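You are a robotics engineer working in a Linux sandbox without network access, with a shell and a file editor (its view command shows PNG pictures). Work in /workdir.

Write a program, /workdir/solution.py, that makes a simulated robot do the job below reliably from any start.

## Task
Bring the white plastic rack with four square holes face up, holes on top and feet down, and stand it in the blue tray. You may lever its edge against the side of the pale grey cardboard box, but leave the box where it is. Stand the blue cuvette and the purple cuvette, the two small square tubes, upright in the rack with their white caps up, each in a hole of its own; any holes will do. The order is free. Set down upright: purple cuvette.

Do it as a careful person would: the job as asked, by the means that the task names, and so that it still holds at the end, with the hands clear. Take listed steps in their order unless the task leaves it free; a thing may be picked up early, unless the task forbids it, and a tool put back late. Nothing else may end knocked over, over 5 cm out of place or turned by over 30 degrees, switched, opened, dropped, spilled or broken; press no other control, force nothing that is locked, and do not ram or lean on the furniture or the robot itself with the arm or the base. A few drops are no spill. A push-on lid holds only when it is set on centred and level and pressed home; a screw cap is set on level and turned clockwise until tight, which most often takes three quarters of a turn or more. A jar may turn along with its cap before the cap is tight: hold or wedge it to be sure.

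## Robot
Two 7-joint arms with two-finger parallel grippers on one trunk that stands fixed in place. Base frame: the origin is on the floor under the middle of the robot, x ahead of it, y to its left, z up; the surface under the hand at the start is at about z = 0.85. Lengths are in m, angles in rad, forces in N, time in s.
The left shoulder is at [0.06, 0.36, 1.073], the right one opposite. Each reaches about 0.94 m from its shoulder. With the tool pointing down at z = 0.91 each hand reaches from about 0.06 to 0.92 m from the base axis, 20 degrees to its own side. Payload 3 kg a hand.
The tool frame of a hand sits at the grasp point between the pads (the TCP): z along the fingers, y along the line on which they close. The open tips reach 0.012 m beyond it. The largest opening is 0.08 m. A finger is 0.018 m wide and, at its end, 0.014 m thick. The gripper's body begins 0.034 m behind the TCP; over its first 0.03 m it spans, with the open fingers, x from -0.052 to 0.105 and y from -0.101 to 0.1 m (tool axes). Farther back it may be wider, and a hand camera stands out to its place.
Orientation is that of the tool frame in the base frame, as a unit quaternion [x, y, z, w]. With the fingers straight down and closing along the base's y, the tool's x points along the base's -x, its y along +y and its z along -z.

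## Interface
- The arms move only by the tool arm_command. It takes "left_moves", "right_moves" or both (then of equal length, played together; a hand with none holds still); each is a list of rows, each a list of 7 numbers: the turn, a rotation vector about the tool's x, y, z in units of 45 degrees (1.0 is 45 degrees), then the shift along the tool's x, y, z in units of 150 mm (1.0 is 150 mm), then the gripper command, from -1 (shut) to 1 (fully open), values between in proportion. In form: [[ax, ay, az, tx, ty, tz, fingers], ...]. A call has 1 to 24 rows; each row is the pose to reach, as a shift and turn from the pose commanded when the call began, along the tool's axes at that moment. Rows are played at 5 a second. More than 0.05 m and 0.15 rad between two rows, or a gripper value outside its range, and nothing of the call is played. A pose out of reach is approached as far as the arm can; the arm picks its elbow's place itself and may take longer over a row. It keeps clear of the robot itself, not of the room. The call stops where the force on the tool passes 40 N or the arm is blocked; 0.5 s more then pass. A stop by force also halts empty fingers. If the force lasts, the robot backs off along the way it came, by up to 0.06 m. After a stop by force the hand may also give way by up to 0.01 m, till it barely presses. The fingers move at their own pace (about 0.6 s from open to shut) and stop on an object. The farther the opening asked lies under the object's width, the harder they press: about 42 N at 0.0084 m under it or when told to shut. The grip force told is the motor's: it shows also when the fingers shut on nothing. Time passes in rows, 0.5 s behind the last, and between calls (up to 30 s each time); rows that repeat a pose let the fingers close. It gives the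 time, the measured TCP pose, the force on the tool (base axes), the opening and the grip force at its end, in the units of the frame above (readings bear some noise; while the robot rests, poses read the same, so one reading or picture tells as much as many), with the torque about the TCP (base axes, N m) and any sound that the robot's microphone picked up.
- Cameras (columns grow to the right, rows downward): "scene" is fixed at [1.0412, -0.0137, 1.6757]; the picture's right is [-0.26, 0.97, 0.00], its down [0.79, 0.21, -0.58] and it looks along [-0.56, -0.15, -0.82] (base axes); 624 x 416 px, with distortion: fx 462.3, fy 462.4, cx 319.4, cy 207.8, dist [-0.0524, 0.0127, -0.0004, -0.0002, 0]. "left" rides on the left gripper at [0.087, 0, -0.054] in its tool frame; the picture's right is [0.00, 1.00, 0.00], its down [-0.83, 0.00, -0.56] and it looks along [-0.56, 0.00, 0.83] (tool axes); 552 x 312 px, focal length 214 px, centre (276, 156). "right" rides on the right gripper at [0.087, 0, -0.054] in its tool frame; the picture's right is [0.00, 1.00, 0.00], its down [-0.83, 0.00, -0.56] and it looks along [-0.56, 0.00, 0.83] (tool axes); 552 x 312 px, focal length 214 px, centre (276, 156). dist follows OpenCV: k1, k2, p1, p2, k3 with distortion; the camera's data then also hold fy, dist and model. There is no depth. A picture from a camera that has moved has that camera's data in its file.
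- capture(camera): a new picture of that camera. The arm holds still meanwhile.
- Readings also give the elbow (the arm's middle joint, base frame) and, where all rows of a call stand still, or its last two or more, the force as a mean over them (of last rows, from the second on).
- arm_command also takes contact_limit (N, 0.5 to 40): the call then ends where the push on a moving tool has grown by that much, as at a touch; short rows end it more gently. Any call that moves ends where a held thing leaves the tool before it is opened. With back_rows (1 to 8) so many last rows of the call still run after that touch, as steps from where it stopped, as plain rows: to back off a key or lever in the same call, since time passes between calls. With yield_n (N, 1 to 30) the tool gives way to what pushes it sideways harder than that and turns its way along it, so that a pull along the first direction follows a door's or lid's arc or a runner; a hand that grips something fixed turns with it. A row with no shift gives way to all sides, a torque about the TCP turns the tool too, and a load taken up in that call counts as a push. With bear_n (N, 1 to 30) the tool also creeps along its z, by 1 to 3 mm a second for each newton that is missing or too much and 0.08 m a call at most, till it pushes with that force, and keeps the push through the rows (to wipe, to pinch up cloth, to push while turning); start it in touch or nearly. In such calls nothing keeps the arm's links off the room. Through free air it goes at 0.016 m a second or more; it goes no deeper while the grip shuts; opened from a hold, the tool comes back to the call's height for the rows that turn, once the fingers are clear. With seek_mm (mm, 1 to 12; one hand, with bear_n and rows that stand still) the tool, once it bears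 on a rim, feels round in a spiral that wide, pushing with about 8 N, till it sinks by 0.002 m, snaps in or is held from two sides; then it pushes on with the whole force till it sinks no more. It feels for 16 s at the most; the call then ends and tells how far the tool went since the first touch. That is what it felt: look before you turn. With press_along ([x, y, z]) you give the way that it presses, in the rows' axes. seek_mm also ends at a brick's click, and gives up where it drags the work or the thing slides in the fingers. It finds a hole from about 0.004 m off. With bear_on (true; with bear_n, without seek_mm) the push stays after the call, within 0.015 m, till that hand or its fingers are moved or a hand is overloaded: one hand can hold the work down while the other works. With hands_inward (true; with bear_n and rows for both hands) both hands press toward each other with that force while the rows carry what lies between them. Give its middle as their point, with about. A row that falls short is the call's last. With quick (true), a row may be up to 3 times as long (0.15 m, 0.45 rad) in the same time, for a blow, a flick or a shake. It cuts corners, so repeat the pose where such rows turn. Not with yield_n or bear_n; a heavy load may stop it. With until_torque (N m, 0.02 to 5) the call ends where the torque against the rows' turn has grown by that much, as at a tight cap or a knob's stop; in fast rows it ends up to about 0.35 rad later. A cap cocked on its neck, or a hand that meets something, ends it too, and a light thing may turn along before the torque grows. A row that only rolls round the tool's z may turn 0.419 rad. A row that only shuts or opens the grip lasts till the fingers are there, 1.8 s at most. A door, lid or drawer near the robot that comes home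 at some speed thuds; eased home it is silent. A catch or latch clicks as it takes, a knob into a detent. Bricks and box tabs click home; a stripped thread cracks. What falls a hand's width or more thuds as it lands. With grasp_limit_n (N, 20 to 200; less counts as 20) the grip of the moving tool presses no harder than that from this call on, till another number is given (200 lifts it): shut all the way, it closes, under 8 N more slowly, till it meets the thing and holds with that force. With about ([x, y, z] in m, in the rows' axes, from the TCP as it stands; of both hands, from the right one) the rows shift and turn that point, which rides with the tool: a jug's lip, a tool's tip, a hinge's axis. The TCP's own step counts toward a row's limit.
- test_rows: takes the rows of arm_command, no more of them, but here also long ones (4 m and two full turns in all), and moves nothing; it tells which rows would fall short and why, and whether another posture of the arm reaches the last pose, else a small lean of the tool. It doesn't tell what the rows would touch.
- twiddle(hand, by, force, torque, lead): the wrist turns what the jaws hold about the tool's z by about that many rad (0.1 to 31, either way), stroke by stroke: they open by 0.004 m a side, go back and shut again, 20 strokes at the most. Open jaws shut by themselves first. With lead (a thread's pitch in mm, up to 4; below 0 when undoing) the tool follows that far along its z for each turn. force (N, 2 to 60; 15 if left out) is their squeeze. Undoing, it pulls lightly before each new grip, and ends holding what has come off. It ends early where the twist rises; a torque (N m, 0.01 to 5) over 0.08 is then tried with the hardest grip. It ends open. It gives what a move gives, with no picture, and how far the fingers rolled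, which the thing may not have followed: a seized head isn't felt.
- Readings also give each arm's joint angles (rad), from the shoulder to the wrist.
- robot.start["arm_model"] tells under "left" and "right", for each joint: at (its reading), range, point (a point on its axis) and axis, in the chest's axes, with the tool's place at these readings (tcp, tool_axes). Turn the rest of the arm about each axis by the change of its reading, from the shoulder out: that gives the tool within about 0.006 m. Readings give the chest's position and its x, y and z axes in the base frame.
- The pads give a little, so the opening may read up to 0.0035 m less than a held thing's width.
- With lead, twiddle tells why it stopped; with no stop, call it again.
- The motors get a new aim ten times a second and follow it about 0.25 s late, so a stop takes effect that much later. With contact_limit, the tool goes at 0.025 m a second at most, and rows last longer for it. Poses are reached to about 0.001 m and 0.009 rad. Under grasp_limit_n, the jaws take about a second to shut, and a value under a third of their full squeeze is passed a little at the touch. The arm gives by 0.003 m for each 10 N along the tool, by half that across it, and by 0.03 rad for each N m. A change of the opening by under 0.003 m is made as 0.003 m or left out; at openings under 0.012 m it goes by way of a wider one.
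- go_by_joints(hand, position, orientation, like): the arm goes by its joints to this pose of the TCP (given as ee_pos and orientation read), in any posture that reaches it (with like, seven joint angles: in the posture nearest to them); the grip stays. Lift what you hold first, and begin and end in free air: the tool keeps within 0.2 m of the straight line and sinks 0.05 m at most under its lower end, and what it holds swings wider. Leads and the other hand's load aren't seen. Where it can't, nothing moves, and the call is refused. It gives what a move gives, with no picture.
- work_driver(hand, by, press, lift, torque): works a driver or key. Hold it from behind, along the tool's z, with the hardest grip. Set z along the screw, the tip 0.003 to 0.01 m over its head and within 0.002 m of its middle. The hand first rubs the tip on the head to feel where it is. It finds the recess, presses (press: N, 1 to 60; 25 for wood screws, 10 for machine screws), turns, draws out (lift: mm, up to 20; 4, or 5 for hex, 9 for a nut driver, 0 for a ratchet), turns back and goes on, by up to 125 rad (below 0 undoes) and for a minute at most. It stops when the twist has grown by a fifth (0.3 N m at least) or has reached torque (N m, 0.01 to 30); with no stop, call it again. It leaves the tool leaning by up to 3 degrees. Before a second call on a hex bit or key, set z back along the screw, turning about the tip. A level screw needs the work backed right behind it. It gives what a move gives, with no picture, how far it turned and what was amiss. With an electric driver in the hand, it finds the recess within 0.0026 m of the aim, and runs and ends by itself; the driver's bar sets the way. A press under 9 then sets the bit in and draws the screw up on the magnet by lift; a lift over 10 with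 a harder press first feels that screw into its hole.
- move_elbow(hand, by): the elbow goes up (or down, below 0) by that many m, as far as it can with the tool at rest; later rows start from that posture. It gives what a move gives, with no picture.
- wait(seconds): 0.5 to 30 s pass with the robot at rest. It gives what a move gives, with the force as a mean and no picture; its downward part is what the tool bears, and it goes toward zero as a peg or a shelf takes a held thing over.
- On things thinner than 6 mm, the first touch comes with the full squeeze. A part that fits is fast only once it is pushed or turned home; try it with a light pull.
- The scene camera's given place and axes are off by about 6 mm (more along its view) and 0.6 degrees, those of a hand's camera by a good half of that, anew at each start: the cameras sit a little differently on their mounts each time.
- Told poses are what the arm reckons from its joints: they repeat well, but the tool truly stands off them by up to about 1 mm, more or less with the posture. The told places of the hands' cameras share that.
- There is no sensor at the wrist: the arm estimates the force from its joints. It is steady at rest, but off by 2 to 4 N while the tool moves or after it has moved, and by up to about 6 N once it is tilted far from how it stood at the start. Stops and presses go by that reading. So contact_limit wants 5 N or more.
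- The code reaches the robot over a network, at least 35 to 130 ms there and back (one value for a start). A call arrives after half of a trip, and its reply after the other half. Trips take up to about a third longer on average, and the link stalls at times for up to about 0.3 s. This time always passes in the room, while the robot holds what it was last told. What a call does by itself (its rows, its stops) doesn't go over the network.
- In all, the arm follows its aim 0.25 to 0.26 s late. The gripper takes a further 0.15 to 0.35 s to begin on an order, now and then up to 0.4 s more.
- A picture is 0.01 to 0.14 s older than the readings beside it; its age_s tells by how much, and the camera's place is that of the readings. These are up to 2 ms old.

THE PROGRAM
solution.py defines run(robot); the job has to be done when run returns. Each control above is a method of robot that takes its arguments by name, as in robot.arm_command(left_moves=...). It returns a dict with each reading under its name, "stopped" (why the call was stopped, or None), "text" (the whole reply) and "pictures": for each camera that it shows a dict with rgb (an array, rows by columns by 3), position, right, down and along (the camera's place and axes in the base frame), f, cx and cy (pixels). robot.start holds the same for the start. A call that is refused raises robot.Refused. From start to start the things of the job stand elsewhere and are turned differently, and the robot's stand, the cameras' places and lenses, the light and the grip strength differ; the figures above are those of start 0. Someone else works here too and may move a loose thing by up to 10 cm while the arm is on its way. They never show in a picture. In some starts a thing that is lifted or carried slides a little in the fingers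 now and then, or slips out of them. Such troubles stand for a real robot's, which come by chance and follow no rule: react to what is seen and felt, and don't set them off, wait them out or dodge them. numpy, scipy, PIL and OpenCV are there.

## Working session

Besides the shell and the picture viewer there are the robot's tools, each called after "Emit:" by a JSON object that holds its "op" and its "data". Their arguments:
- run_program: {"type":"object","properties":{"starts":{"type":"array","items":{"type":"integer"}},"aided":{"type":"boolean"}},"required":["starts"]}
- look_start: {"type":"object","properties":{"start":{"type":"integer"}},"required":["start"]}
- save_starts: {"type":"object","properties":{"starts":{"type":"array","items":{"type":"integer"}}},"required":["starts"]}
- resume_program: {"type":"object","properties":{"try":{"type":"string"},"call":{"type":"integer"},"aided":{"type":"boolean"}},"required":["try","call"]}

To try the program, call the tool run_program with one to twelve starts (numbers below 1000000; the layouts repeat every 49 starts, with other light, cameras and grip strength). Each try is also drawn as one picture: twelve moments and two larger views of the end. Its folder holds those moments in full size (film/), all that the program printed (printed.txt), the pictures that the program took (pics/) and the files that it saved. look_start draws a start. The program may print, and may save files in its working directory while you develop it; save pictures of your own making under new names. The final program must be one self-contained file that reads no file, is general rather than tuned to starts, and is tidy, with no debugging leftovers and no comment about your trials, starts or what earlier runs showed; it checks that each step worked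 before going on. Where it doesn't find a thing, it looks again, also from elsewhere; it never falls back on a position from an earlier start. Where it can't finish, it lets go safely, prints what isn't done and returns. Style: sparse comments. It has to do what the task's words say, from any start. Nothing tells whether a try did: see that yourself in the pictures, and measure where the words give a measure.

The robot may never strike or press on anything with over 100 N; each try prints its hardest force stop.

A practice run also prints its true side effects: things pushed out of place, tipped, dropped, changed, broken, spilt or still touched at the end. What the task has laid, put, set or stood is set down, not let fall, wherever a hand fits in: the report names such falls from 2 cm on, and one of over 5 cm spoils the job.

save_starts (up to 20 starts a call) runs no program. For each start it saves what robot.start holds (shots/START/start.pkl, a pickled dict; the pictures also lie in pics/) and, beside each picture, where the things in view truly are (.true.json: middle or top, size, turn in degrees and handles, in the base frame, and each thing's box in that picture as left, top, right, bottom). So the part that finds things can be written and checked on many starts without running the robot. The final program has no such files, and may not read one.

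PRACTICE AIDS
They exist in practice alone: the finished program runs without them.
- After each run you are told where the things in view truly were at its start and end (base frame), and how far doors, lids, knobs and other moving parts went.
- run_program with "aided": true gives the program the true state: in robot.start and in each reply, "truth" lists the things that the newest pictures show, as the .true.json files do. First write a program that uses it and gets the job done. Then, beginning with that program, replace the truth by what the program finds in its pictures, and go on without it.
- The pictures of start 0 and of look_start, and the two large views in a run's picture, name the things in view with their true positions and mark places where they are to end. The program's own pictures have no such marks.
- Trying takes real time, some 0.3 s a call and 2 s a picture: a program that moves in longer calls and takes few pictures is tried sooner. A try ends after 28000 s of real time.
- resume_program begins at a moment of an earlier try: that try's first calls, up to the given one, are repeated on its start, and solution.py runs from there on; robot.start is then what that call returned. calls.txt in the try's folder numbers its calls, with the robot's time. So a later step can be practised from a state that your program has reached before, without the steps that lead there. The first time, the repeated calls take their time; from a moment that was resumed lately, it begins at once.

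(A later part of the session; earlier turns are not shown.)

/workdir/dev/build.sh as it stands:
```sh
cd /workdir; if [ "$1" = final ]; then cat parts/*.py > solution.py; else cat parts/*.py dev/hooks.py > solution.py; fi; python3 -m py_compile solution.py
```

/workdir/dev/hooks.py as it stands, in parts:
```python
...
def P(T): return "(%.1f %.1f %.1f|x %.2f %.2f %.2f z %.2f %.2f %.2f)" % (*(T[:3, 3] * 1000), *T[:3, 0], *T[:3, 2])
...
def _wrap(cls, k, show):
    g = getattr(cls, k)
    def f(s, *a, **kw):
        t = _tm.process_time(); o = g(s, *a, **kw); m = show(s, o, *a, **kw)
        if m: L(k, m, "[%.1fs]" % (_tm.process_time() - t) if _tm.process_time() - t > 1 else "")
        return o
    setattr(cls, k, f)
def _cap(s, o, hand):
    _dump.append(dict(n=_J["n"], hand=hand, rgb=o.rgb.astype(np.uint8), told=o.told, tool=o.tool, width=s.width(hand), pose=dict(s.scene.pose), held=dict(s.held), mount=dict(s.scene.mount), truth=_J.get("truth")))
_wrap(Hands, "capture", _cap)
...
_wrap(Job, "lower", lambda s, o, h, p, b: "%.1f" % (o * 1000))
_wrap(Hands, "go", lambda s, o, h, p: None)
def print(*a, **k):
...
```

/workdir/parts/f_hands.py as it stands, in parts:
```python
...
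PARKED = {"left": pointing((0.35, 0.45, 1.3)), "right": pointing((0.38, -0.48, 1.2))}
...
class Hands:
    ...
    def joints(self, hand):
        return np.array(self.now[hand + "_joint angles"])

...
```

```bash
cd /workdir; cat parts/g_job.py
```

```text
# ---------------------------------------------------------------- the job

VANTAGES = [pointing((0.47, -0.17, 1.2)), pointing((0.52, -0.02, 1.2), -50), pointing((0.62, -0.36, 1.17), 90),
            pointing((0.74, -0.17, 1.17), 160), pointing((0.5, -0.42, 1.1)), pointing((0.42, -0.05, 1.1), -10),
            pointing((0.72, -0.02, 1.17), 20), pointing((0.8, -0.42, 1.12), 90), pointing((0.45, -0.25, 1.05), 120)]
CAP_UP = rot(-np.pi / 2 * Y)
HOVER = 0.055
LIFT = 0.035
SEEN = 0.5


def yawed(R, angles):
    return rot(np.outer(rad(angles), Z)) @ R


class Job:
    def __init__(self, robot):
        self.scene = Scene()
        self.hands = Hands(robot, self.scene)
        self.calibrated = False
        self.unsure = True
        self.near_edge = 0.56
        self.doubted = {}
        self.release = {}

    # ------------------------------------------------------------ the state of things

    def hole_of(self, name):
        """The number of the hole in which a cuvette stands cap up, or None."""
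        if name not in self.scene.pose or "rack" not in self.scene.pose:
            return None
        T = inv(self.scene.pose["rack"]) @ self.scene.pose[name]
        foot = T[:3, 3] - TUBE_END * T[:3, 0]
        hole = int(np.argmin(np.abs(np.array(HOLES) - foot[0])))
        seated = np.abs(foot - (HOLES[hole], 0, HOLE_FLOOR)).max() < 0.0055 and T[2, 0] > np.cos(rad(16))
        return hole if seated else None

    def rack_done(self):
        pose = self.scene.pose
        if "rack" not in pose or "tray" not in pose:
            return False
        inside = apply(inv(pose["tray"]) @ pose["rack"], SHAPES["rack"].corners)
        return pose["rack"][2, 2] > np.cos(rad(3)) and (np.abs(inside[:, :2]) < (0.108, 0.068)).all()

    def undone(self):
        return ["rack"] * (not self.rack_done()) + [name for name in TUBES if self.hole_of(name) is None]

    def riders(self, name):
        seated = [tube for tube in TUBES if self.hole_of(tube) is not None]
        return seated if name == "rack" else ["rack"] + seated if name == "tray" and self.rack_done() else []

    def put(self, name, T):
        """Notes a thing's new pose; what stands in it goes along."""
        pose = self.scene.pose
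        if name in ("rack", "tray") and name in pose:
            if T[:3, 0] @ pose[name][:3, 0] < 0:
                T = T @ frame(rot(np.pi * Z))
            for rider in self.riders(name):
                pose[rider] = T @ inv(pose[name]) @ pose[rider]
        pose[name] = T

    # ------------------------------------------------------------ looking

    def picture(self, hand):
        """Takes a picture, measures from it how the hand's load sits, and blanks the load out of it."""
        view = self.hands.capture(hand)
        if hand in self.hands.held:
            name, grip = self.hands.held[hand]
            measured, share, _ = self.scene.in_hand(name, grip, view)
            if share > 0.4:
                grip = measured
                self.hands.held[hand] = name, grip
            view.free = view.without(view.free, SHAPES[name].solids, inv(self.scene.camera(view)) @ view.tool @ grip, 0.001)
        return view

    def look(self, hand, wanted=()):
        """Checks the wanted things against a new picture and follows any that have been moved."""
        scene, view = self.scene, self.picture(hand)
        for name in [n for n in SHAPES if n in scene.pose and n not in self.in_hands()]:
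            T, share, count = scene.refit(name, view)
            if share > SEEN and count > 15:
                if name in wanted or norm(T[:3, 3] - scene.pose[name][:3, 3]) > 0.004:
                    self.put(name, T)
            elif name in wanted or (share < 0.25 and count > 40):
                found = scene.seek(name, [view])
                if found and found[1] > 0.7 and found[2] > 35 and scene.is_flat(name, found[0]):
                    self.put(name, found[0])
                elif name in wanted and norm(self.doubted.get(name, 0) - scene.pose[name][:3, 3]) > 0.004:
                    self.doubted[name] = scene.pose[name][:3, 3]
                    self.unsure = True
                    raise Setback(f"the {name} is not where it was")

    def in_hands(self):
        return [name for name, _ in self.hands.held.values()]

    def identify(self, views):
        """Finds every thing that no hand holds in the views; the names of those not found."""
        scene, missing = self.scene, []
        for name in [n for n in SHAPES if n not in self.in_hands()]:
            found = scene.settle(name, scene.pose[name], views) if name in scene.pose else None
            if not found or found[1] < 0.7 or found[2] < 40:
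                fits = [fit for fit in (found, scene.seek(name, views)) if fit and fit[2] >= 40]
                found = max(fits, key=lambda fit: fit[1], default=None)
            if found and found[1] > (SEEN if self.calibrated else 0.3):
                scene.pose[name] = found[0]
                if not self.calibrated and name != "tray":
                    scene.calibrate(views)
            else:
                scene.pose.pop(name, None)
                missing.append(name)
        return missing

    def survey(self):
        """Looks at the bench from several sides, and from farther ones while something is missing."""
        hands, views, missing = self.hands, [], list(SHAPES)
        if "left" not in hands.held:
            hands.park("left")
        if "right" not in hands.held:
            hands.opening["right"] = OPEN
        for goal in VANTAGES:
            if not hands.travel("right", goal):
                continue
            views.append(self.picture("right"))
            if len(views) >= (3 if self.calibrated else 4):
                missing = self.identify(views[-4:])
                if not missing:
                    break
        if {"box", "tray"} & set(missing):
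            raise Setback("not found: " + ", ".join(missing))
        if not self.calibrated:
            self.calibrate(views[-4:])
        self.unsure = False

    def calibrate(self, views):
        """Adds two close views to the far ones and fits the right camera's mount to all of them."""
        scene, hands = self.scene, self.hands
        name = next((n for n in ("purple", "blue", "rack") if n in scene.pose), "tray")
        for yaw in (130, 20):
            if hands.travel("right", pointing(scene.pose[name][:3, 3] * (1, 1, 0) + (0, 0, TABLE + 0.09), yaw)):
                views = views + [self.picture("right")]
        scene.calibrate(views)
        start = self.hands.robot.start
        scene.calibrate([View("left", start["pictures"]["left"], self.first_left, start["left_width"])], trust=True)
        self.near_edge = float(np.clip(min(T[0, 3] for T in scene.pose.values()) + 0.02, 0.42, 0.58))
        self.calibrated = True

    # ------------------------------------------------------------ where things can go

    def free_spots(self, name, room, near):
        """Points on the bench with room around them, the best first."""
        grid = np.meshgrid(self.near_edge + np.arange(0, 0.2, 0.03), np.arange(-0.46, -0.05, 0.03), [TABLE + 0.01])
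        points = np.stack(grid, -1).reshape(-1, 3)
        things = [(T, SHAPES[n].solids + np.repeat([0, 0.05 * (n == "box")], 3))
                  for n, T in self.scene.pose.items() if n != name]
        space = distances(points, things)
        liking = bonus(space, room + 0.04) * 2 - 3 * norm(points[:, :2] - near[:2])
        best = np.argsort(-np.where(space > room, liking, -np.inf))[:min(10, np.sum(space > room))]
        return points[best] * (1, 1, 0), liking[best] - 2

    def on_bench(self, name, turns, height, room, near):
        points, liking = self.free_spots(name, room, near)
        return frame(turns[None], points[:, None] + height * Z).reshape(-1, 4, 4), np.repeat(liking, len(turns))

    def in_tray(self):
        offsets = np.array([(x, y, 0.006) for x in (-0.017, 0, 0.017) for y in (-0.017, 0, 0.017)])
        targets = self.scene.pose["tray"] @ frame(yawed(np.eye(3), (0, 180))[:, None], offsets).reshape(-1, 4, 4)
        targets[:, 2, 3] = TRAY_FLOOR + RACK_TOP
        far = norm(targets[:, :2, 3] - self.hands.arms["right"].points[0, :2])
        from_box = distances(targets[:, :3, 3], [(self.scene.pose["box"], SHAPES["box"].solids)])
        liking = 2 * bonus(from_box, 0.13) - 15 * np.maximum(far - 0.72, 0) - np.tile(8 * norm(offsets[:, :2]), 2)
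        tubes = [(T, SHAPES[n].solids) for n, T in self.scene.pose.items() if n in TUBES and self.hole_of(n) is None]
        space = gaps(targets, SHAPES["rack"].solids, tubes)
        return targets[space > 0.005], (liking + bonus(space, 0.03))[space > 0.005]

    def in_holes(self, name):
        taken = [hole for hole in (self.hole_of(tube) for tube in TUBES if tube != name) if hole is not None]
        holes = [hole for hole in range(len(HOLES)) if hole not in taken]
        points = np.array([(HOLES[hole], 0, HOLE_FLOOR + TUBE_END) for hole in holes])
        targets = self.scene.pose["rack"] @ frame(yawed(CAP_UP, (0, 90, 180, 270))[None], points[:, None])
        liking = np.repeat([-0.4 * any(abs(hole - t) == 1 for t in taken) for hole in holes], 4)
        targets = targets.reshape(-1, 4, 4)
        loose = [(T, SHAPES[n].solids) for n, T in self.scene.pose.items() if n in TUBES and n != name]
        free = gaps(shifted(targets, 0.01 * Z), SHAPES[name].solids, loose) > 0.003
        return targets[free], liking[free]

    def in_air(self):
        """The rack on end between the arms, with its holes toward the left one."""
        upright = np.array([np.column_stack([s * Z, s * X, Y]) for s in (1, -1)])
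        turns = np.concatenate([yawed(R, (-20, 0, 20)) for R in upright])
        points = np.array([(self.near_edge + x, y, z) for x in (-0.04, 0.02) for y in (-0.28, -0.2)
                           for z in (0.98, 1.02, 1.07)])
        targets = frame(turns[None], points[:, None]).reshape(-1, 4, 4)
        things = self.hands.obstacles("left", ["rack"])[:-1]
        takers = np.array([targets @ frame(R, -R @ PAD) for R in yawed(DOWN, (0, 180))])
        liking = self.hands.rate("left", takers.reshape(-1, 4, 4), 0.048, things).reshape(2, -1).min(0)
        good = np.isfinite(liking) & (gaps(targets, SHAPES["rack"].solids, things) > 0.02)
        return targets[good], (liking - 5 * targets[:, 2, 3])[good]

    def destinations(self, hand, name, T):
        """Where a thing, now at T, may go next, the best first: kind, target poses, liking of each."""
        near, around = T[:3, 3], np.arange(0, 360, 30)
        if name == "rack":
            yield ("tray",) + self.in_tray()
            if T[2, 2] < 0.99 or name in self.in_hands():
                yield ("bench",) + self.on_bench(name, yawed(np.eye(3), around), TABLE + RACK_TOP, 0.09, near)
            if hand == "right" and T[2, 2] < 0.9:
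                yield ("air",) + self.in_air()
            turns = np.concatenate([yawed(R, around) for R in (np.eye(3), DOWN)])
            yield ("bench",) + self.on_bench(name, turns, TABLE + RACK_TOP, 0.085, near)
        else:
            if self.rack_done():
                yield ("hole",) + self.in_holes(name)
            yield ("bench",) + self.on_bench(name, yawed(CAP_UP, around), TABLE + TUBE_END, 0.05, near)
            turns = np.concatenate([yawed(rot(rad(roll) * X), (-90, -45, 0, 180, -135)) for roll in (0, 90, 180, 270)])
            yield ("bench",) + self.on_bench(name, turns, TABLE + TUBE_SIDE, 0.06, near)

    # ------------------------------------------------------------ planning a grasp

    def grasps(self, hand, name, across):
        """Possible grasps as tool poses, openings and merits; the fingers close along the thing's side or length."""
        T = self.scene.pose[name]
        if name == "rack":
            rolls, half, along = (0, 180), 0.016, np.array([0, -0.017, 0.017, -0.034, 0.034, -0.048, 0.048])
            points, liking = np.outer(along, X), -12 * np.abs(along)
        else:
            rolls, half, along = (0, 90, 180, 270), TUBE_SIDE, np.array([0.017, 0.02, 0.01, 0, -0.014])
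            points, liking = np.outer(along, X), np.array([0, -0.1, -0.2, -0.2, -0.4])
        turns = np.concatenate([rot(rad(roll) * X) @ rot(np.outer(rad(np.arange(0, 360, 5)), Y)) for roll in rolls])
        R = T[:3, :3] @ turns
        R = R[R[:, 2, 2] < (0.1 if name in self.in_hands() else -0.3)]
        tools = frame(R[None], apply(T, points)[:, None] - R @ PAD).reshape(-1, 4, 4)
        liking = np.repeat(liking, len(R))
        fingers = finger_blocks(2 * half + 0.016)
        lift = np.maximum(self.scene.floor(T[:3, 3]) + 0.0012 - apply(tools, corners(fingers))[:, :, 2].min(1), 0)
        tools, liking = shifted(tools, lift[:, None] * Z), liking - 100 * lift
        square = np.abs(tools[:, :3, 2] @ T[:3, :3]).max(1)
        liking -= 1.2 * np.arccos(np.minimum(square, 1))
        tools, liking = tools[lift < 0.0075], liking[lift < 0.0075]
        obstacles = self.hands.obstacles(hand)
        openings = 2 * half + np.array([0.018, 0.008])
        merits = np.array([self.hands.rate(hand, tools, opening, obstacles) for opening in openings]) + liking
        good = np.isfinite(merits.max(0))
        return tools[good], openings[merits.argmax(0)][good], merits.max(0)[good]

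    def rate_places(self, hand, name, kind, grips, opening, targets):
        """The merit of leaving a thing, held in each of the grips, at each target."""
        tools = targets[None] @ inv(grips)[:, None]
        merits = self.hands.rate(hand, tools.reshape(-1, 4, 4), opening,
                                 self.hands.obstacles(hand, [name] + self.riders(name))).reshape(tools.shape[:2])
        if kind == "hole":
            lean = np.arccos(np.clip(-grips[:, 2, 0], -1, 1))
            merits += np.where(lean < rad(40), -2 * lean, -np.inf)[:, None]
        return merits, tools

    def plan_pick(self, hand, name):
        """A grasp from which the thing can be brought a step on: the path to it, its pose and opening, or None."""
        hands, T = self.hands, self.scene.pose[name]
        tools, openings, merits = self.grasps(hand, name, True)
        if not len(tools):
            return None
        grips = inv(tools) @ T
        for kind, targets, liking in self.destinations(hand, name, T):
            if not len(targets):
                continue
            bulk = apply(inv(grips), corners(PALM))
            height = ((bulk @ targets[:, 2, :3].T).min(1) + targets[:, 2, 3]).max(1) - TABLE
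            first = np.where(height > 0.004, merits + 2 * bonus(height, 0.02), -np.inf)
            if kind == "hole":
                first[grips[:, 2, 0] > -np.cos(rad(26))] = -np.inf
            if kind == "air":
                first[np.abs(inv(grips)[:, 0, 3]) < 0.012] = -np.inf
            chosen = np.argsort(-first)[:min(np.isfinite(first).sum(), 4000 // len(targets), 80)]
            if not len(chosen):
                continue
            total, places = self.rate_places(hand, name, kind, grips[chosen], openings[chosen].max(), targets)
            total += merits[chosen, None] + liking
            for _ in range(14):
                k, j = np.unravel_index(np.argmax(total), total.shape)
                if not np.isfinite(total[k, j]):
                    break
                i = chosen[k]
                path, reachable = self.rehearse(hand, name, tools[i], openings[i], places[k, j])
                if path is not None:
                    return path, tools[i], openings[i]
                similar = norm(change(tools[i], tools[chosen])[:, 3:]) < rad(8)
                if reachable:
                    total[similar] -= 2 * (norm(change(places[k, j], places[similar])[..., 3:]) < rad(20))
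                    total[k, j] = -np.inf
                else:
                    total[similar] = -np.inf
        return None

    def rehearse(self, hand, name, grasp, opening, place):
        """The path to a grasp if the whole transfer is in reach, and whether at least the grasp is."""
        hands, lifted = self.hands, shifted(grasp, LIFT * Z)
        pick = np.array([backed(grasp, HOVER / 2), grasp, lifted])
        there = hands.route(hand, hands.tool(hand), hands.joints(hand), backed(grasp, HOVER), pick,
                            hands.bulk(hand, opening), hands.obstacles(hand))
        if not there or not hands.in_reach(hand, np.concatenate([there[0], pick])):
            return None, False
        drop = np.array([place, backed(place, HOVER)])
        on = hands.route(hand, lifted, there[1], shifted(place, LIFT * Z), drop,
                         hands.bulk(hand, opening, (name, inv(grasp) @ self.scene.pose[name])),
                         hands.obstacles(hand, [name] + self.riders(name)))
        return (there[0] if on else None), True

    def plan_place(self, hand):
        """Where the hand's load goes next: kind, the thing's pose there and the path to a point over it."""
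        hands = self.hands
        (name, grip), tool = hands.held[hand], hands.tool(hand)
        for kind, targets, liking in self.destinations(hand, name, tool @ grip):
            if not len(targets):
                continue
            merits, places = (a[0] for a in self.rate_places(hand, name, kind, grip[None], self.release[hand], targets))
            way = change(tool, shifted(places, LIFT * Z))
            merits += liking - 0.15 * norm(way[:, 3:]) + 1.5 * ((norm(way[:, :3]) < 0.012) & (norm(way[:, 3:]) < 0.25))
            for _ in range(10):
                j = np.argmax(merits)
                if not np.isfinite(merits[j]):
                    break
                then = None if kind == "air" else np.array([places[j], backed(places[j], HOVER)])
                path = hands.way_to(hand, shifted(places[j], (kind != "air") * LIFT * Z), then)
                if path is not None:
                    return kind, targets[j], path
                merits -= 2 * (norm(change(places[j], places)[:, 3:]) < rad(20))
                merits[j] = -np.inf
        raise Setback(f"no place for the {name} is in reach")

    # ------------------------------------------------------------ acting

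    def close_on(self, hand, name, grasp):
        """Moves in along the fingers and shuts them on a thing."""
        hands, T = self.hands, self.scene.pose[name]
        hands.trim(hand, backed(grasp, HOVER), 0.001)
        stopped = hands.slide(hand, grasp, 0.005, contact_limit=9)
        if stopped and norm(hands.tool(hand)[:3, 3] - grasp[:3, 3]) > 0.003:
            self.back_off(hand)
            raise Setback(f"the fingers met something on the way to the {name}")
        if not stopped:
            hands.trim(hand, grasp)
        opening = hands.opening[hand]
        hands.set_fingers(hand, 0, grasp_limit_n=40 if name == "rack" else 28)
        grip = inv(hands.tool(hand)) @ T
        size = 2 * np.abs(grip[1, :3]) @ SHAPES[name].solids[0, 3:]
        if not -0.006 < hands.width(hand) - size < 0.003:
            hands.set_fingers(hand, opening)
            self.back_off(hand)
            raise Setback(f"the fingers did not close on the {name}")
        axis = grip[:3, np.argmax(np.abs(grip[1, :3]))]
        grip = frame(swing(axis * np.sign(axis[1]), Y) @ grip[:3, :3], grip[:3, 3] * (1, 0, 1))
        for gone in [name] + self.riders(name):
            self.scene.pose.pop(gone)
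        hands.held[hand], self.release[hand] = (name, grip), opening

    def back_off(self, hand):
        self.hands.slide(hand, backed(self.hands.tool(hand), HOVER), 0.012)

    def fetch(self, hand, names):
        """Picks up the first of the named things that can be brought on; whether there was one."""
        hands = self.hands
        for name in names:
            for _ in range(4):
                plan = self.plan_pick(hand, name)
                if not plan:
                    break
                path, grasp, opening = plan
                planned, hands.opening[hand] = self.scene.pose[name], opening
                hands.go(hand, path)
                self.look(hand, [name])
                moved = change(planned, self.scene.pose[name])
                grasp = self.scene.pose[name] @ inv(planned) @ grasp
                if norm(moved[:3]) < 0.005 and norm(moved[3:]) < 0.1 \
                        and np.isfinite(hands.rate(hand, grasp[None], opening, hands.obstacles(hand))[0]):
                    self.close_on(hand, name, grasp)
                    hands.slide(hand, shifted(hands.tool(hand), LIFT * Z), 0.008)
                    self.picture(hand)
                    return True
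        return False

    def deliver(self, hand):
        """Takes the hand's load over its next place, looks again until both agree, and leaves it there."""
        hands = self.hands
        name = hands.held[hand][0]
        for _ in range(6):
            kind, target, path = self.plan_place(hand)
            hands.go(hand, path)
            if kind == "air":
                return self.hand_over()
            base = {"tray": "tray", "hole": "rack"}.get(kind)
            before = self.scene.pose[base] if base else np.eye(4)
            self.look(hand, [base])
            target = (self.scene.pose[base] if base else np.eye(4)) @ inv(before) @ target
            place = target @ inv(hands.held[hand][1])
            off = change(path[-1], shifted(place, LIFT * Z))
            if norm(off[:3]) < 0.006 and norm(off[3:]) < 0.07:
                return self.insert(hand, target) if kind == "hole" else self.set_down(hand, target)
        raise Setback(f"the {name} does not come to rest over its place")

    def lower(self, hand, place, beyond):
        """Sinks to a pose and a little beyond it until the load touches; how far above the pose it ended."""
        hands = self.hands
        slow = shifted(place, min(0.003, hands.tool(hand)[2, 3] - place[2, 3]) * Z)
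        path = np.concatenate([spaced(hands.tool(hand), slow[None], 0.002, 0.05),
                               spaced(slow, shifted(place, -beyond * Z)[None], 0.001, 0.05)])
        hands.play(hand, path, contact_limit=6)
        return hands.tool(hand)[2, 3] - place[2, 3]

    def let_go(self, hand, target):
        hands = self.hands
        name = hands.held.pop(hand)[0]
        self.scene.pose[name] = target
        hands.set_fingers(hand, self.release[hand])
        self.back_off(hand)
        self.look(hand, [name])

    def set_down(self, hand, target):
        hands = self.hands
        for _ in range(3):
            name, grip = hands.held[hand]
            hands.trim(hand, shifted(target @ inv(grip), 0.009 * Z), 0.001)
            self.picture(hand)
            place = target @ inv(hands.held[hand][1])
            if norm(change(target @ inv(grip), place)[3:]) > 0.035:
                continue
            hands.trim(hand, shifted(place, 0.009 * Z), 0.001)
            if self.lower(hand, place, 0.004) < 0.004:
                return self.let_go(hand, target)
        hands.slide(hand, shifted(hands.tool(hand), LIFT * Z))
        self.unsure = True
        raise Setback(f"the {name} does not come down on its place")

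    def insert(self, hand, target):
        """Lines the cuvette up with its hole by sight, just over the rack, and sinks it in by feel."""
        hands, scene = self.hands, self.scene
        in_rack, depth = inv(scene.pose["rack"]) @ target, RACK_TOP - HOLE_FLOOR
        for aside in ((0, 0), (0, 0), (1, 0), (-1, 0), (0, 1), (0, -1), (2, 0), (-2, 0)):
            for attempt in range(4):
                name, grip = hands.held[hand]
                place = scene.pose["rack"] @ in_rack @ inv(grip)
                place = shifted(place, 0.0015 * place[:3, :2] @ aside * (1, 1, 0))
                over = shifted(place, (depth + 0.004) * Z)
                off = change(hands.tool(hand), over)
                if norm(off[:2]) > 0.012 or norm(off[3:]) > 0.15:
                    hands.slide(hand, shifted(hands.tool(hand), 0.02 * Z))
                    raise Setback(f"the {name} is no longer over its hole")
                if attempt and norm(off[:3]) < 0.001 and norm(off[3:]) < 0.02:
                    break
                hands.trim(hand, over)
                self.look(hand, ["rack"])
            hands.trim(hand, over, 0.0003)
            if self.lower(hand, place, 0.003) < 0.005:
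                return self.let_go(hand, scene.pose["rack"] @ in_rack)
            hands.slide(hand, over, 0.004)
        hands.slide(hand, shifted(hands.tool(hand), 0.02 * Z))
        self.unsure = True
        raise Setback(f"the {name} does not go into its hole")

    def hand_over(self):
        """The left hand takes the rack from the right one, from the side of the holes."""
        hands = self.hands
        self.picture("right")
        self.scene.pose["rack"] = hands.tool("right") @ hands.held["right"][1]
        try:
            plan = self.plan_pick("left", "rack")
            if not plan:
                raise Setback("the left hand cannot take the rack")
            path, grasp, hands.opening["left"] = plan
            hands.go("left", path)
            planned = self.scene.pose["rack"]
            self.picture("right")
            hands.check_grip("right")
            self.scene.pose["rack"] = hands.tool("right") @ hands.held["right"][1]
            moved = change(planned, self.scene.pose["rack"])
            if norm(moved[:3]) > 0.004 or norm(moved[3:]) > 0.1:
                raise Setback("the rack has slid in the fingers")
            self.close_on("left", "rack", grasp)
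        finally:
            self.scene.pose.pop("rack", None)
        del hands.held["right"]
        hands.set_fingers("right", self.release["right"])
        self.back_off("right")
        hands.park("right")
        self.picture("left")

    def step(self):
        """Does what the state of things asks for next; whether the job is done."""
        hands = self.hands
        if self.unsure:
            self.survey()
            if not hands.held and not self.undone():
                return True
        elif hands.held:
            self.deliver(next(iter(hands.held)))
        elif not self.undone() or not set(self.undone()) & set(self.scene.pose):
            self.unsure = True
        else:
            names = [name for name in self.undone() if name in self.scene.pose]
            names.sort(key=lambda n: (n != "rack", -self.scene.pose[n][2, 0] > -0.9, -self.scene.pose[n][1, 3]))
            hands.park("left")
            if not self.fetch("right", names):
                hands.park("right", afresh=True)
                if not self.fetch("right", names) and not self.fetch("left", names):
                    self.unsure = True
                    raise Setback("nothing can be grasped")
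        return False

    def work(self):
        hands = self.hands
        self.first_left = hands.tool("left")
        hands.rise("left", 1.3)
        for _ in range(60):
            try:
                if self.step():
                    print("Done: the rack stands in the tray with both cuvettes in it.")
                    return
            except Setback as setback:
                print("Setback:", setback)
                if not hands.held:
                    self.unsure = True
        print("Not done:", ", ".join(self.undone()))


def run(robot):
    Job(robot).work()
```

```bash
cd /workdir; ls runs/007_start0 runs/007_start0/film; sed -n 155,170p runs/007_start0/calls.txt | cut -c1-260; cat dev/lib.py
```

```text
runs/007_start0:
calls.txt
dump.pkl
film
film.png
log.txt
pics
printed.txt
solution.py

runs/007_start0/film:
00_0s.png
01_29s.png
02_46s.png
03_71s.png
04_98s.png
05_118s.png
06_151s.png
07_182s.png
08_229s.png
09_288s.png
10_345s.png
11_429s.png
155 198.9 s capture
156 199.7 s test_rows
157 202.0 s arm_command
158 202.1 s capture
159 203.0 s arm_command
160 206.1 s arm_command
161 206.9 s arm_command
162 207.8 s arm_command
163 208.6 s arm_command
164 211.1 s arm_command
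165 212.3 s arm_command
166 212.4 s capture
167 212.7 s test_rows
168 214.9 s arm_command
169 215.1 s test_rows
170 217.7 s arm_command
import sys,glob,pickle,os
src=''.join(open(f).read() for f in sorted(glob.glob('/workdir/parts/*.py')))
exec(compile(src,'/tmp/all.py','exec'),globals()); open('/tmp/all.py','w').write(src)
NAMES={'box':'box of spare lamps','tray':'blue specimen tray','rack':'cuvette rack','purple':'purple cuvette','blue':'blue cuvette'}
def tool_of(r,h): return frame(Rotation.from_quat(r[h+'_orientation']).as_matrix(),r[h+'_ee_pos'])
def load(d):
    out,truth,am=pickle.load(open(d+'/out.pkl','rb'))
    return [View('right',c['pictures']['right'],tool_of(r,'right'),r['right_width']) for r,c in out],truth
def true_pose(n,t):
    yaw=rad(t['yaw']); p=t['centre']
    if n in('box','tray'): return frame(rot(Z*yaw),p)
    if n in TUBES: return frame(rot(Z*np.pi/2),[p[0],p[1],0.8564])
    if t['tilt']==180: return frame(rot(Z*yaw)@rot(X*np.pi),p)
    return frame(rot(Z*yaw)@rot(Y*rad(t['tilt'])),p)
def draw(view,cam,things,S=2,found=False):
    im=cv2.resize(view.rgb[:,:,::-1].astype(np.uint8),None,fx=S,fy=S,interpolation=cv2.INTER_CUBIC)
    for n,T in things.items():
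        sh=SHAPES[n]; M=inv(cam)@T
        m=view.match(sh,M,[(SHAPES[o],inv(cam)@U) for o,U in things.items() if o!=n],2)
        r,pts,_=view.misses(sh,M,m)
        for u,rr,s in zip(view.pixels(pts),r,m[3]):
            cv2.circle(im,tuple(int(round(a*16)) for a in (u+0.5)*S-0.5),int(16*max(1,S/3)),(0,200,0) if abs(rr)<1.2 and s>0.2 else (0,0,255),-1,cv2.LINE_AA,4)
    return im
```

View /workdir/runs/007_start0/film.png

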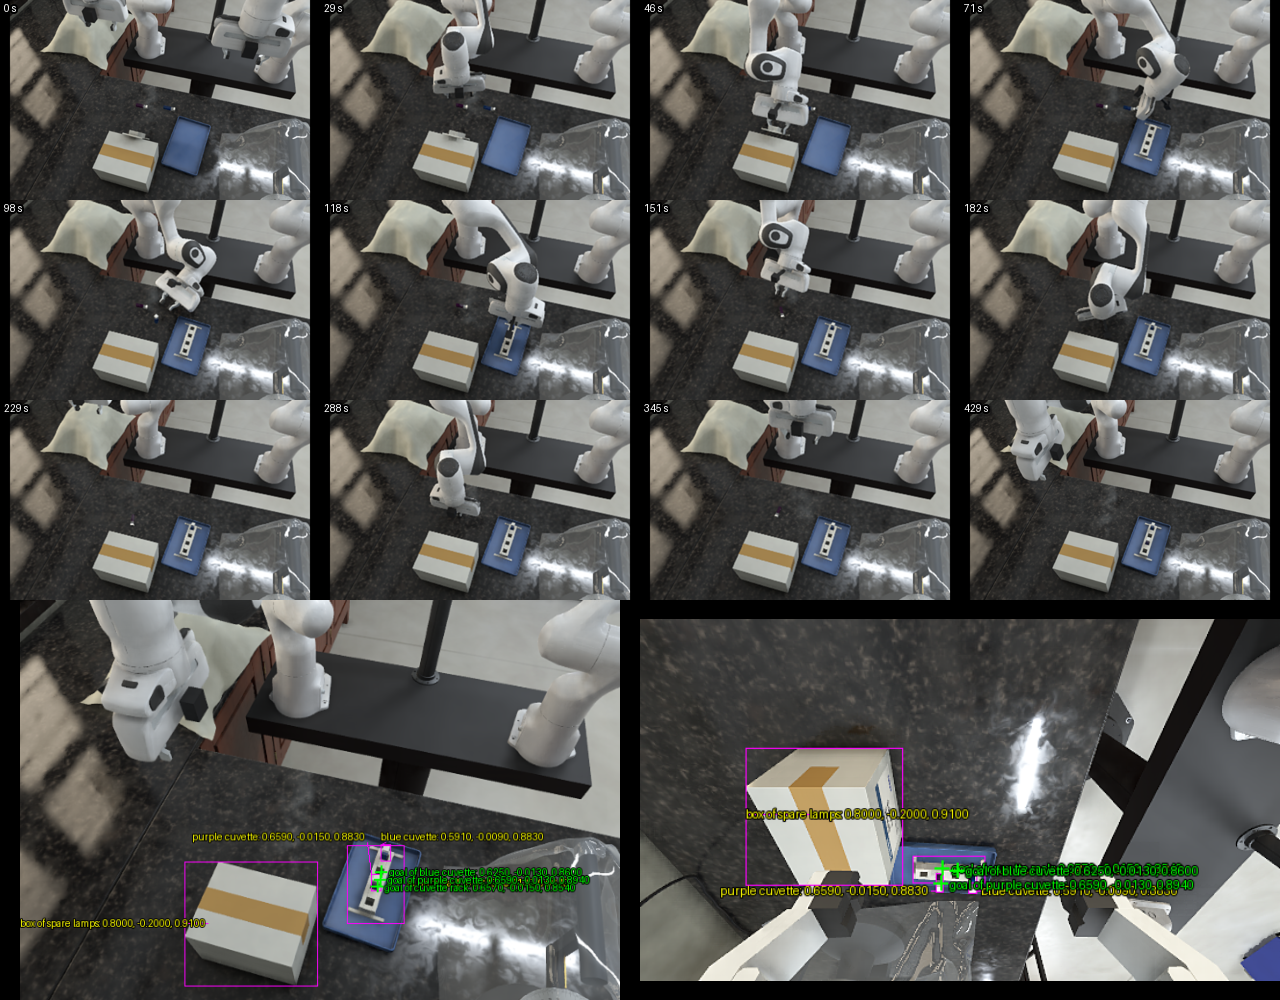

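```bash
cd /workdir; python3 - <<'E'
s=open('dev/hooks.py').read()
s=s.replace("mount=dict(s.scene.mount), truth","mount=dict(s.scene.mount), q={h: s.joints(h) for h in PARKED}, truth")
s=s.replace('_wrap(Hands, "go", lambda s, o, h, p: None)','_wrap(Hands, "way_to", lambda s, o, h, g, *a, **k: f"NONE {P(g)} q{s.joints(h)}" if o is None else None)')
open('dev/hooks.py','w').write(s)
E
sh dev/build.sh
```

```text
(no output)
```

Emit:
{"op": "run_program", "data": {"starts": [1,2,3,4,5,6], "aided": true}}

```text
start 1: the program ran to its end; ended at 214 s after 181 calls; force stops 0; side effects: none; picture: runs/008_start1/film.png
truly, at the start (base frame, m): cuvette rack middle [0.698, -0.2, 0.923], turned 180.0 degrees; coupon tray top [0.593, 0.009, 0.854], turned 167.0 degrees; blue cuvette middle [0.51, -0.124, 0.856], turned 180.0 degrees; purple cuvette middle [0.53, -0.244, 0.856], turned 180.0 degrees; blue specimen tray middle [0.593, 0.009, 0.858], turned 167.0 degrees; box of spare lamps middle [0.8, -0.2, 0.91], turned -90.0 degrees
truly, at the end (base frame, m): cuvette rack middle [0.591, 0.01, 0.864], turned 167.0 degrees; coupon tray top [0.593, 0.009, 0.854], turned 167.0 degrees; blue cuvette middle [0.607, 0.006, 0.883], turned 167.0 degrees; purple cuvette middle [0.541, 0.022, 0.883], turned -102.0 degrees; box of spare lamps middle [0.8, -0.2, 0.91], turned -90.0 degrees
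truly, parts that move: prism spectrometer telescope turns from 0 (shut) to 70 (open) degrees: 0 at the start, 0 to 0 on the way, 0 at the end; corner counter second cupboard door turns from 0 (shut) to 105 (open) degrees: 0 at the start, 0 to 0 on the way, 0 at the end
Setback: the blue is not where it was
Setback: the blue is not where it was
Done: the rack stands in the tray with both cuvettes in it.

start 2: the program ran to its end; ended at 416 s after 391 calls; force stops 72, the hardest at 64 N; side effects: purple cuvette is still touched; picture: runs/008_start2/film.png
truly, at the start (base frame, m): cuvette rack middle [0.698, -0.2, 0.923], turned 180.0 degrees; coupon tray top [0.477, 0.014, 0.854], turned 1.0 degrees; blue cuvette middle [0.51, -0.124, 0.856], turned -180.0 degrees; purple cuvette middle [0.53, -0.244, 0.856], turned -180.0 degrees; prism spectrometer telescope middle [0.731, 0.29, 1.041], turned to 0.0 degrees (shut 0.0, open 70.0); blue specimen tray middle [0.477, 0.014, 0.858], turned 1.0 degrees; spectrometer cover middle [0.855, 0.297, 0.997], its own corners [[1.054, 0.551, 0.906], [0.666, 0.385, 0.854], [0.567, 0.115, 0.85], [1.15, 0.215, 0.85]], 42% lying open
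truly, at the end (base frame, m): cuvette rack middle [0.476, 0.008, 0.864], turned -176.0 degrees; coupon tray top [0.477, 0.017, 0.854], turned 1.0 degrees; blue cuvette middle [0.423, 0.007, 0.882], turned 94.0 degrees; purple cuvette middle [0.428, 0.008, 0.934], turned 94.0 degrees; blue specimen tray middle [0.477, 0.017, 0.858], turned 1.0 degrees; prism spectrometer telescope middle [0.731, 0.29, 1.041], turned to 0.0 degrees (shut 0.0, open 70.0); box of spare lamps middle [0.801, -0.2, 0.91], turned -90.0 degrees
truly, parts that move: prism spectrometer telescope turns from 0 (shut) to 70 (open) degrees: 0 at the start, 0 to 0 on the way, 0 at the end; corner counter second cupboard door turns from 0 (shut) to 105 (open) degrees: 0 at the start, 0 to 0 on the way, 0 at the end
 goal
Setback: the hand falls short of its goal
Setback: the hand falls short of its goal
Setback: the hand falls short of its goal
Setback: the hand falls short of its goal
Setback: the hand falls short of its goal
Setback: the hand falls short of its goal
Setback: the hand falls short of its goal
Setback: the hand falls short of its goal
Setback: the hand falls short of its goal
Setback: the hand falls short of its goal
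Setback: the hand falls short of its goal
Setback: the hand falls short of its goal
Setback: the hand falls short of its goal
Setback: the hand falls short of its goal
Setback: the hand falls short of its goal
Setback: the hand falls short of its goal
Setback: the arm was stopped: stopped in row 4 (right hand): the force on the tool passed its limit at 41 N (the readings are from after the stop); the commanded pose is now the measured one
Setback: the hand falls short of its goal
Setback: the hand falls short of its goal
Setback: the hand falls short of its goal
Setback: the arm was stopped: stopped in row 4 (right hand): the force on the tool passed its limit at 57 N (the readings are from after the stop); the commanded pose is now the measured one
Setback: the arm was stopped: stopped in row 4 (right hand): the force on the tool passed its limit at 40 N (the readings are from after the stop); the commanded pose is now the measured one
Setback: the hand falls short of its goal
Setback: the hand falls short of its goal
Setback: the arm was stopped: stopped in row 4 (right hand): the force on the tool passed its limit at 40 N (the readings are from after the stop); the commanded pose is now the measured one
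Setback: the hand falls short of its goal
Setback: the hand falls short of its goal
Setback: the arm was stopped: stopped in row 4 (right hand): the force on the tool passed its limit at 42 N (the readings are from after the stop); the commanded pose is now the measured one
Setback: the hand falls short of its goal
Setback: the arm was stopped: stopped in row 4 (right hand): the force on the tool passed its limit at 40 N (the readings are from after the stop); the commanded pose is now the measured one
Setback: the hand falls short of its goal
Setback: the arm was stopped: stopped in row 4 (right hand): the force on the tool passed its limit at 40 N (the readings are from after the stop); the commanded pose is now the measured one
Setback: the hand falls short of its goal
Setback: the hand falls short of its goal
Not done: purple, blue

start 3: the program ran to its end; ended at 229 s after 178 calls; force stops 0; side effects: none; picture: runs/008_start3/film.png
truly, at the start (base frame, m): cuvette rack middle [0.698, -0.2, 0.923], turned 180.0 degrees; coupon tray top [0.555, 0.009, 0.854], turned 175.0 degrees; blue cuvette middle [0.51, -0.124, 0.856], turned -180.0 degrees; purple cuvette middle [0.53, -0.244, 0.856], turned -180.0 degrees; prism spectrometer telescope middle [0.731, 0.29, 1.041], turned to 0.0 degrees (shut 0.0, open 70.0); spectrometer cover middle [0.855, 0.297, 0.997], its own corners [[1.054, 0.551, 0.906], [0.666, 0.385, 0.854], [0.567, 0.115, 0.85], [1.15, 0.215, 0.85]], 42% lying open; blue specimen tray middle [0.555, 0.009, 0.858], turned 175.0 degrees; prism spectrometer middle [0.968, 0.305, 0.99], turned -180.0 degrees; box of spare lamps middle [0.8, -0.2, 0.91], turned -90.0 degrees
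truly, at the end (base frame, m): cuvette rack middle [0.553, 0.009, 0.864], turned 175.0 degrees; coupon tray top [0.555, 0.009, 0.854], turned 175.0 degrees; blue cuvette middle [0.504, 0.014, 0.883], turned 85.0 degrees; purple cuvette middle [0.57, 0.008, 0.883], turned 85.0 degrees; blue specimen tray middle [0.555, 0.009, 0.858], turned 175.0 degrees
truly, parts that move: prism spectrometer telescope turns from 0 (shut) to 70 (open) degrees: 0 at the start, 0 to 0 on the way, 0 at the end
Setback: the blue is not where it was
Done: the rack stands in the tray with both cuvettes in it.

start 4: the program ran to its end; ended at 297 s after 259 calls; force stops 0; side effects: none; picture: runs/008_start4/film.png
truly, at the start (base frame, m): cuvette rack middle [0.698, -0.2, 0.923], turned 180.0 degrees; coupon tray top [0.618, 0.017, 0.854], turned 1.0 degrees; blue cuvette middle [0.51, -0.124, 0.856], turned -180.0 degrees; purple cuvette middle [0.53, -0.244, 0.856], turned -180.0 degrees; prism spectrometer telescope middle [0.731, 0.29, 1.041], turned to 0.0 degrees (shut 0.0, open 70.0); spectrometer cover middle [0.855, 0.297, 0.997], its own corners [[1.054, 0.551, 0.906], [0.666, 0.385, 0.854], [0.567, 0.115, 0.85], [1.15, 0.215, 0.85]], 42% lying open; blue specimen tray middle [0.618, 0.017, 0.858], turned 1.0 degrees; prism spectrometer middle [0.968, 0.305, 0.99], turned -180.0 degrees; box of spare lamps middle [0.8, -0.2, 0.91], turned -90.0 degrees
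truly, at the end (base frame, m): cuvette rack middle [0.618, 0.019, 0.864], turned -179.0 degrees; coupon tray top [0.619, 0.021, 0.854], turned 1.0 degrees; blue cuvette middle [0.567, 0.019, 0.883], turned -180.0 degrees; purple cuvette middle [0.635, 0.019, 0.883], turned 1.0 degrees; box of spare lamps middle [0.801, -0.2, 0.91], turned -90.0 degrees
truly, parts that move: prism spectrometer telescope turns from 0 (shut) to 70 (open) degrees: 0 at the start, 0 to 0 on the way, 0 at the end; corner counter second cupboard door turns from 0 (shut) to 105 (open) degrees: 0 at the start, 0 to 0 on the way, 0 at the end
Setback: the purple does not come down on its place
Setback: the purple does not come down on its place
Setback: the purple is not where it was
Setback: the blue is no longer over its hole
Done: the rack stands in the tray with both cuvettes in it.

start 5: the program ran to its end; ended at 286 s after 248 calls; force stops 0; side effects: none; picture: runs/008_start5/film.png
truly, at the start (base frame, m): cuvette rack middle [0.694, -0.193, 0.922], turned 180.0 degrees; coupon tray top [0.623, 0.016, 0.854], turned -9.0 degrees; blue cuvette middle [0.51, -0.124, 0.856], turned -180.0 degrees; purple cuvette middle [0.53, -0.244, 0.856], turned -180.0 degrees; prism spectrometer telescope middle [0.731, 0.29, 1.041], turned to 0.0 degrees (shut 0.0, open 70.0); blue specimen tray middle [0.623, 0.016, 0.858], turned -9.0 degrees; spectrometer cover middle [0.855, 0.297, 0.997], its own corners [[1.055, 0.551, 0.906], [0.666, 0.385, 0.854], [0.567, 0.115, 0.85], [1.15, 0.215, 0.85]], 42% lying open
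truly, at the end (base frame, m): cuvette rack middle [0.624, 0.016, 0.864], turned 171.0 degrees; coupon tray top [0.623, 0.016, 0.854], turned -9.0 degrees; blue cuvette middle [0.674, 0.008, 0.883], turned 171.0 degrees; purple cuvette middle [0.607, 0.02, 0.883], turned 170.0 degrees; box of spare lamps middle [0.802, -0.2, 0.91], turned -90.0 degrees
truly, parts that move: prism spectrometer telescope turns from 0 (shut) to 70 (open) degrees: 0 at the start, 0 to 0 on the way, 0 at the end
Setback: the rack is not where it was
Done: the rack stands in the tray with both cuvettes in it.

start 6: the program ran to its end; ended at 121 s after 207 calls; force stops 0; side effects: cuvette rack is still touched; picture: runs/008_start6/film.png
truly, at the start (base frame, m): cuvette rack middle [0.698, -0.2, 0.923], turned 180.0 degrees; coupon tray top [0.729, 0.003, 0.854], turned 165.0 degrees; blue cuvette middle [0.51, -0.124, 0.856], turned -180.0 degrees; purple cuvette middle [0.53, -0.244, 0.856], turned -180.0 degrees
truly, at the end (base frame, m): cuvette rack middle [0.549, -0.28, 1.071], turned -140.0 degrees; coupon tray top [0.729, 0.003, 0.854], turned 165.0 degrees; blue cuvette middle [0.51, -0.124, 0.856], turned -180.0 degrees; purple cuvette middle [0.53, -0.244, 0.856], turned -180.0 degrees; box of spare lamps middle [0.8, -0.2, 0.91], turned -90.0 degrees; blue specimen tray middle [0.729, 0.003, 0.858], turned 165.0 degrees
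truly, parts that move: prism spectrometer telescope turns from 0 (shut) to 70 (open) degrees: 0 at the start, 0 to 0 on the way, 0 at the end
e rack
Setback: the left hand cannot take the rack
Setback: the left hand cannot take the rack
Setback: the left hand cannot take the rack
Setback: the left hand cannot take the rack
Setback: the left hand cannot take the rack
Setback: the left hand cannot take the rack
Setback: the left hand cannot take the rack
Setback: the left hand cannot take the rack
Setback: the left hand cannot take the rack
Setback: the left hand cannot take the rack
Setback: the left hand cannot take the rack
Setback: the left hand cannot take the rack
Setback: the left hand cannot take the rack
Setback: the left hand cannot take the rack
Setback: the left hand cannot take the rack
Setback: the left hand cannot take the rack
Setback: the left hand cannot take the rack
Setback: the left hand cannot take the rack
Setback: the left hand cannot take the rack
Setback: the left hand cannot take the rack
Setback: the left hand cannot take the rack
Setback: the left hand cannot take the rack
Setback: the left hand cannot take the rack
Setback: the left hand cannot take the rack
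Setback: the left hand cannot take the rack
Setback: the left hand cannot take the rack
Setback: the left hand cannot take the rack
Setback: the left hand cannot take the rack
Setback: the left hand cannot take the rack
Setback: the left hand cannot take the rack
Setback: the left hand cannot take the rack
Setback: the left hand cannot take the rack
Setback: the left hand cannot take the rack
Setback: the left hand cannot take the rack
Setback: the left hand cannot take the rack
Setback: the left hand cannot take the rack
Setback: the left hand cannot take the rack
Setback: the left hand cannot take the rack
Setback: the left hand cannot take the rack
Setback: the left hand cannot take the rack
Setback: the left hand cannot take the rack
Setback: the left hand cannot take the rack
Setback: the left hand cannot take the rack
Setback: the left hand cannot take the rack
Setback: the left hand cannot take the rack
Setback: the left hand cannot take the rack
Setback: the left hand cannot take the rack
Setback: the left hand cannot take the rack
Setback: the left hand cannot take the rack
Setback: the left hand cannot take the rack
Setback: the left hand cannot take the rack
Setback: the left hand cannot take the rack
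Setback: the left hand cannot take the rack
Setback: the left hand cannot take the rack
Setback: the left hand cannot take the rack
Setback: the left hand cannot take the rack
Not done: rack, purple, blue
```

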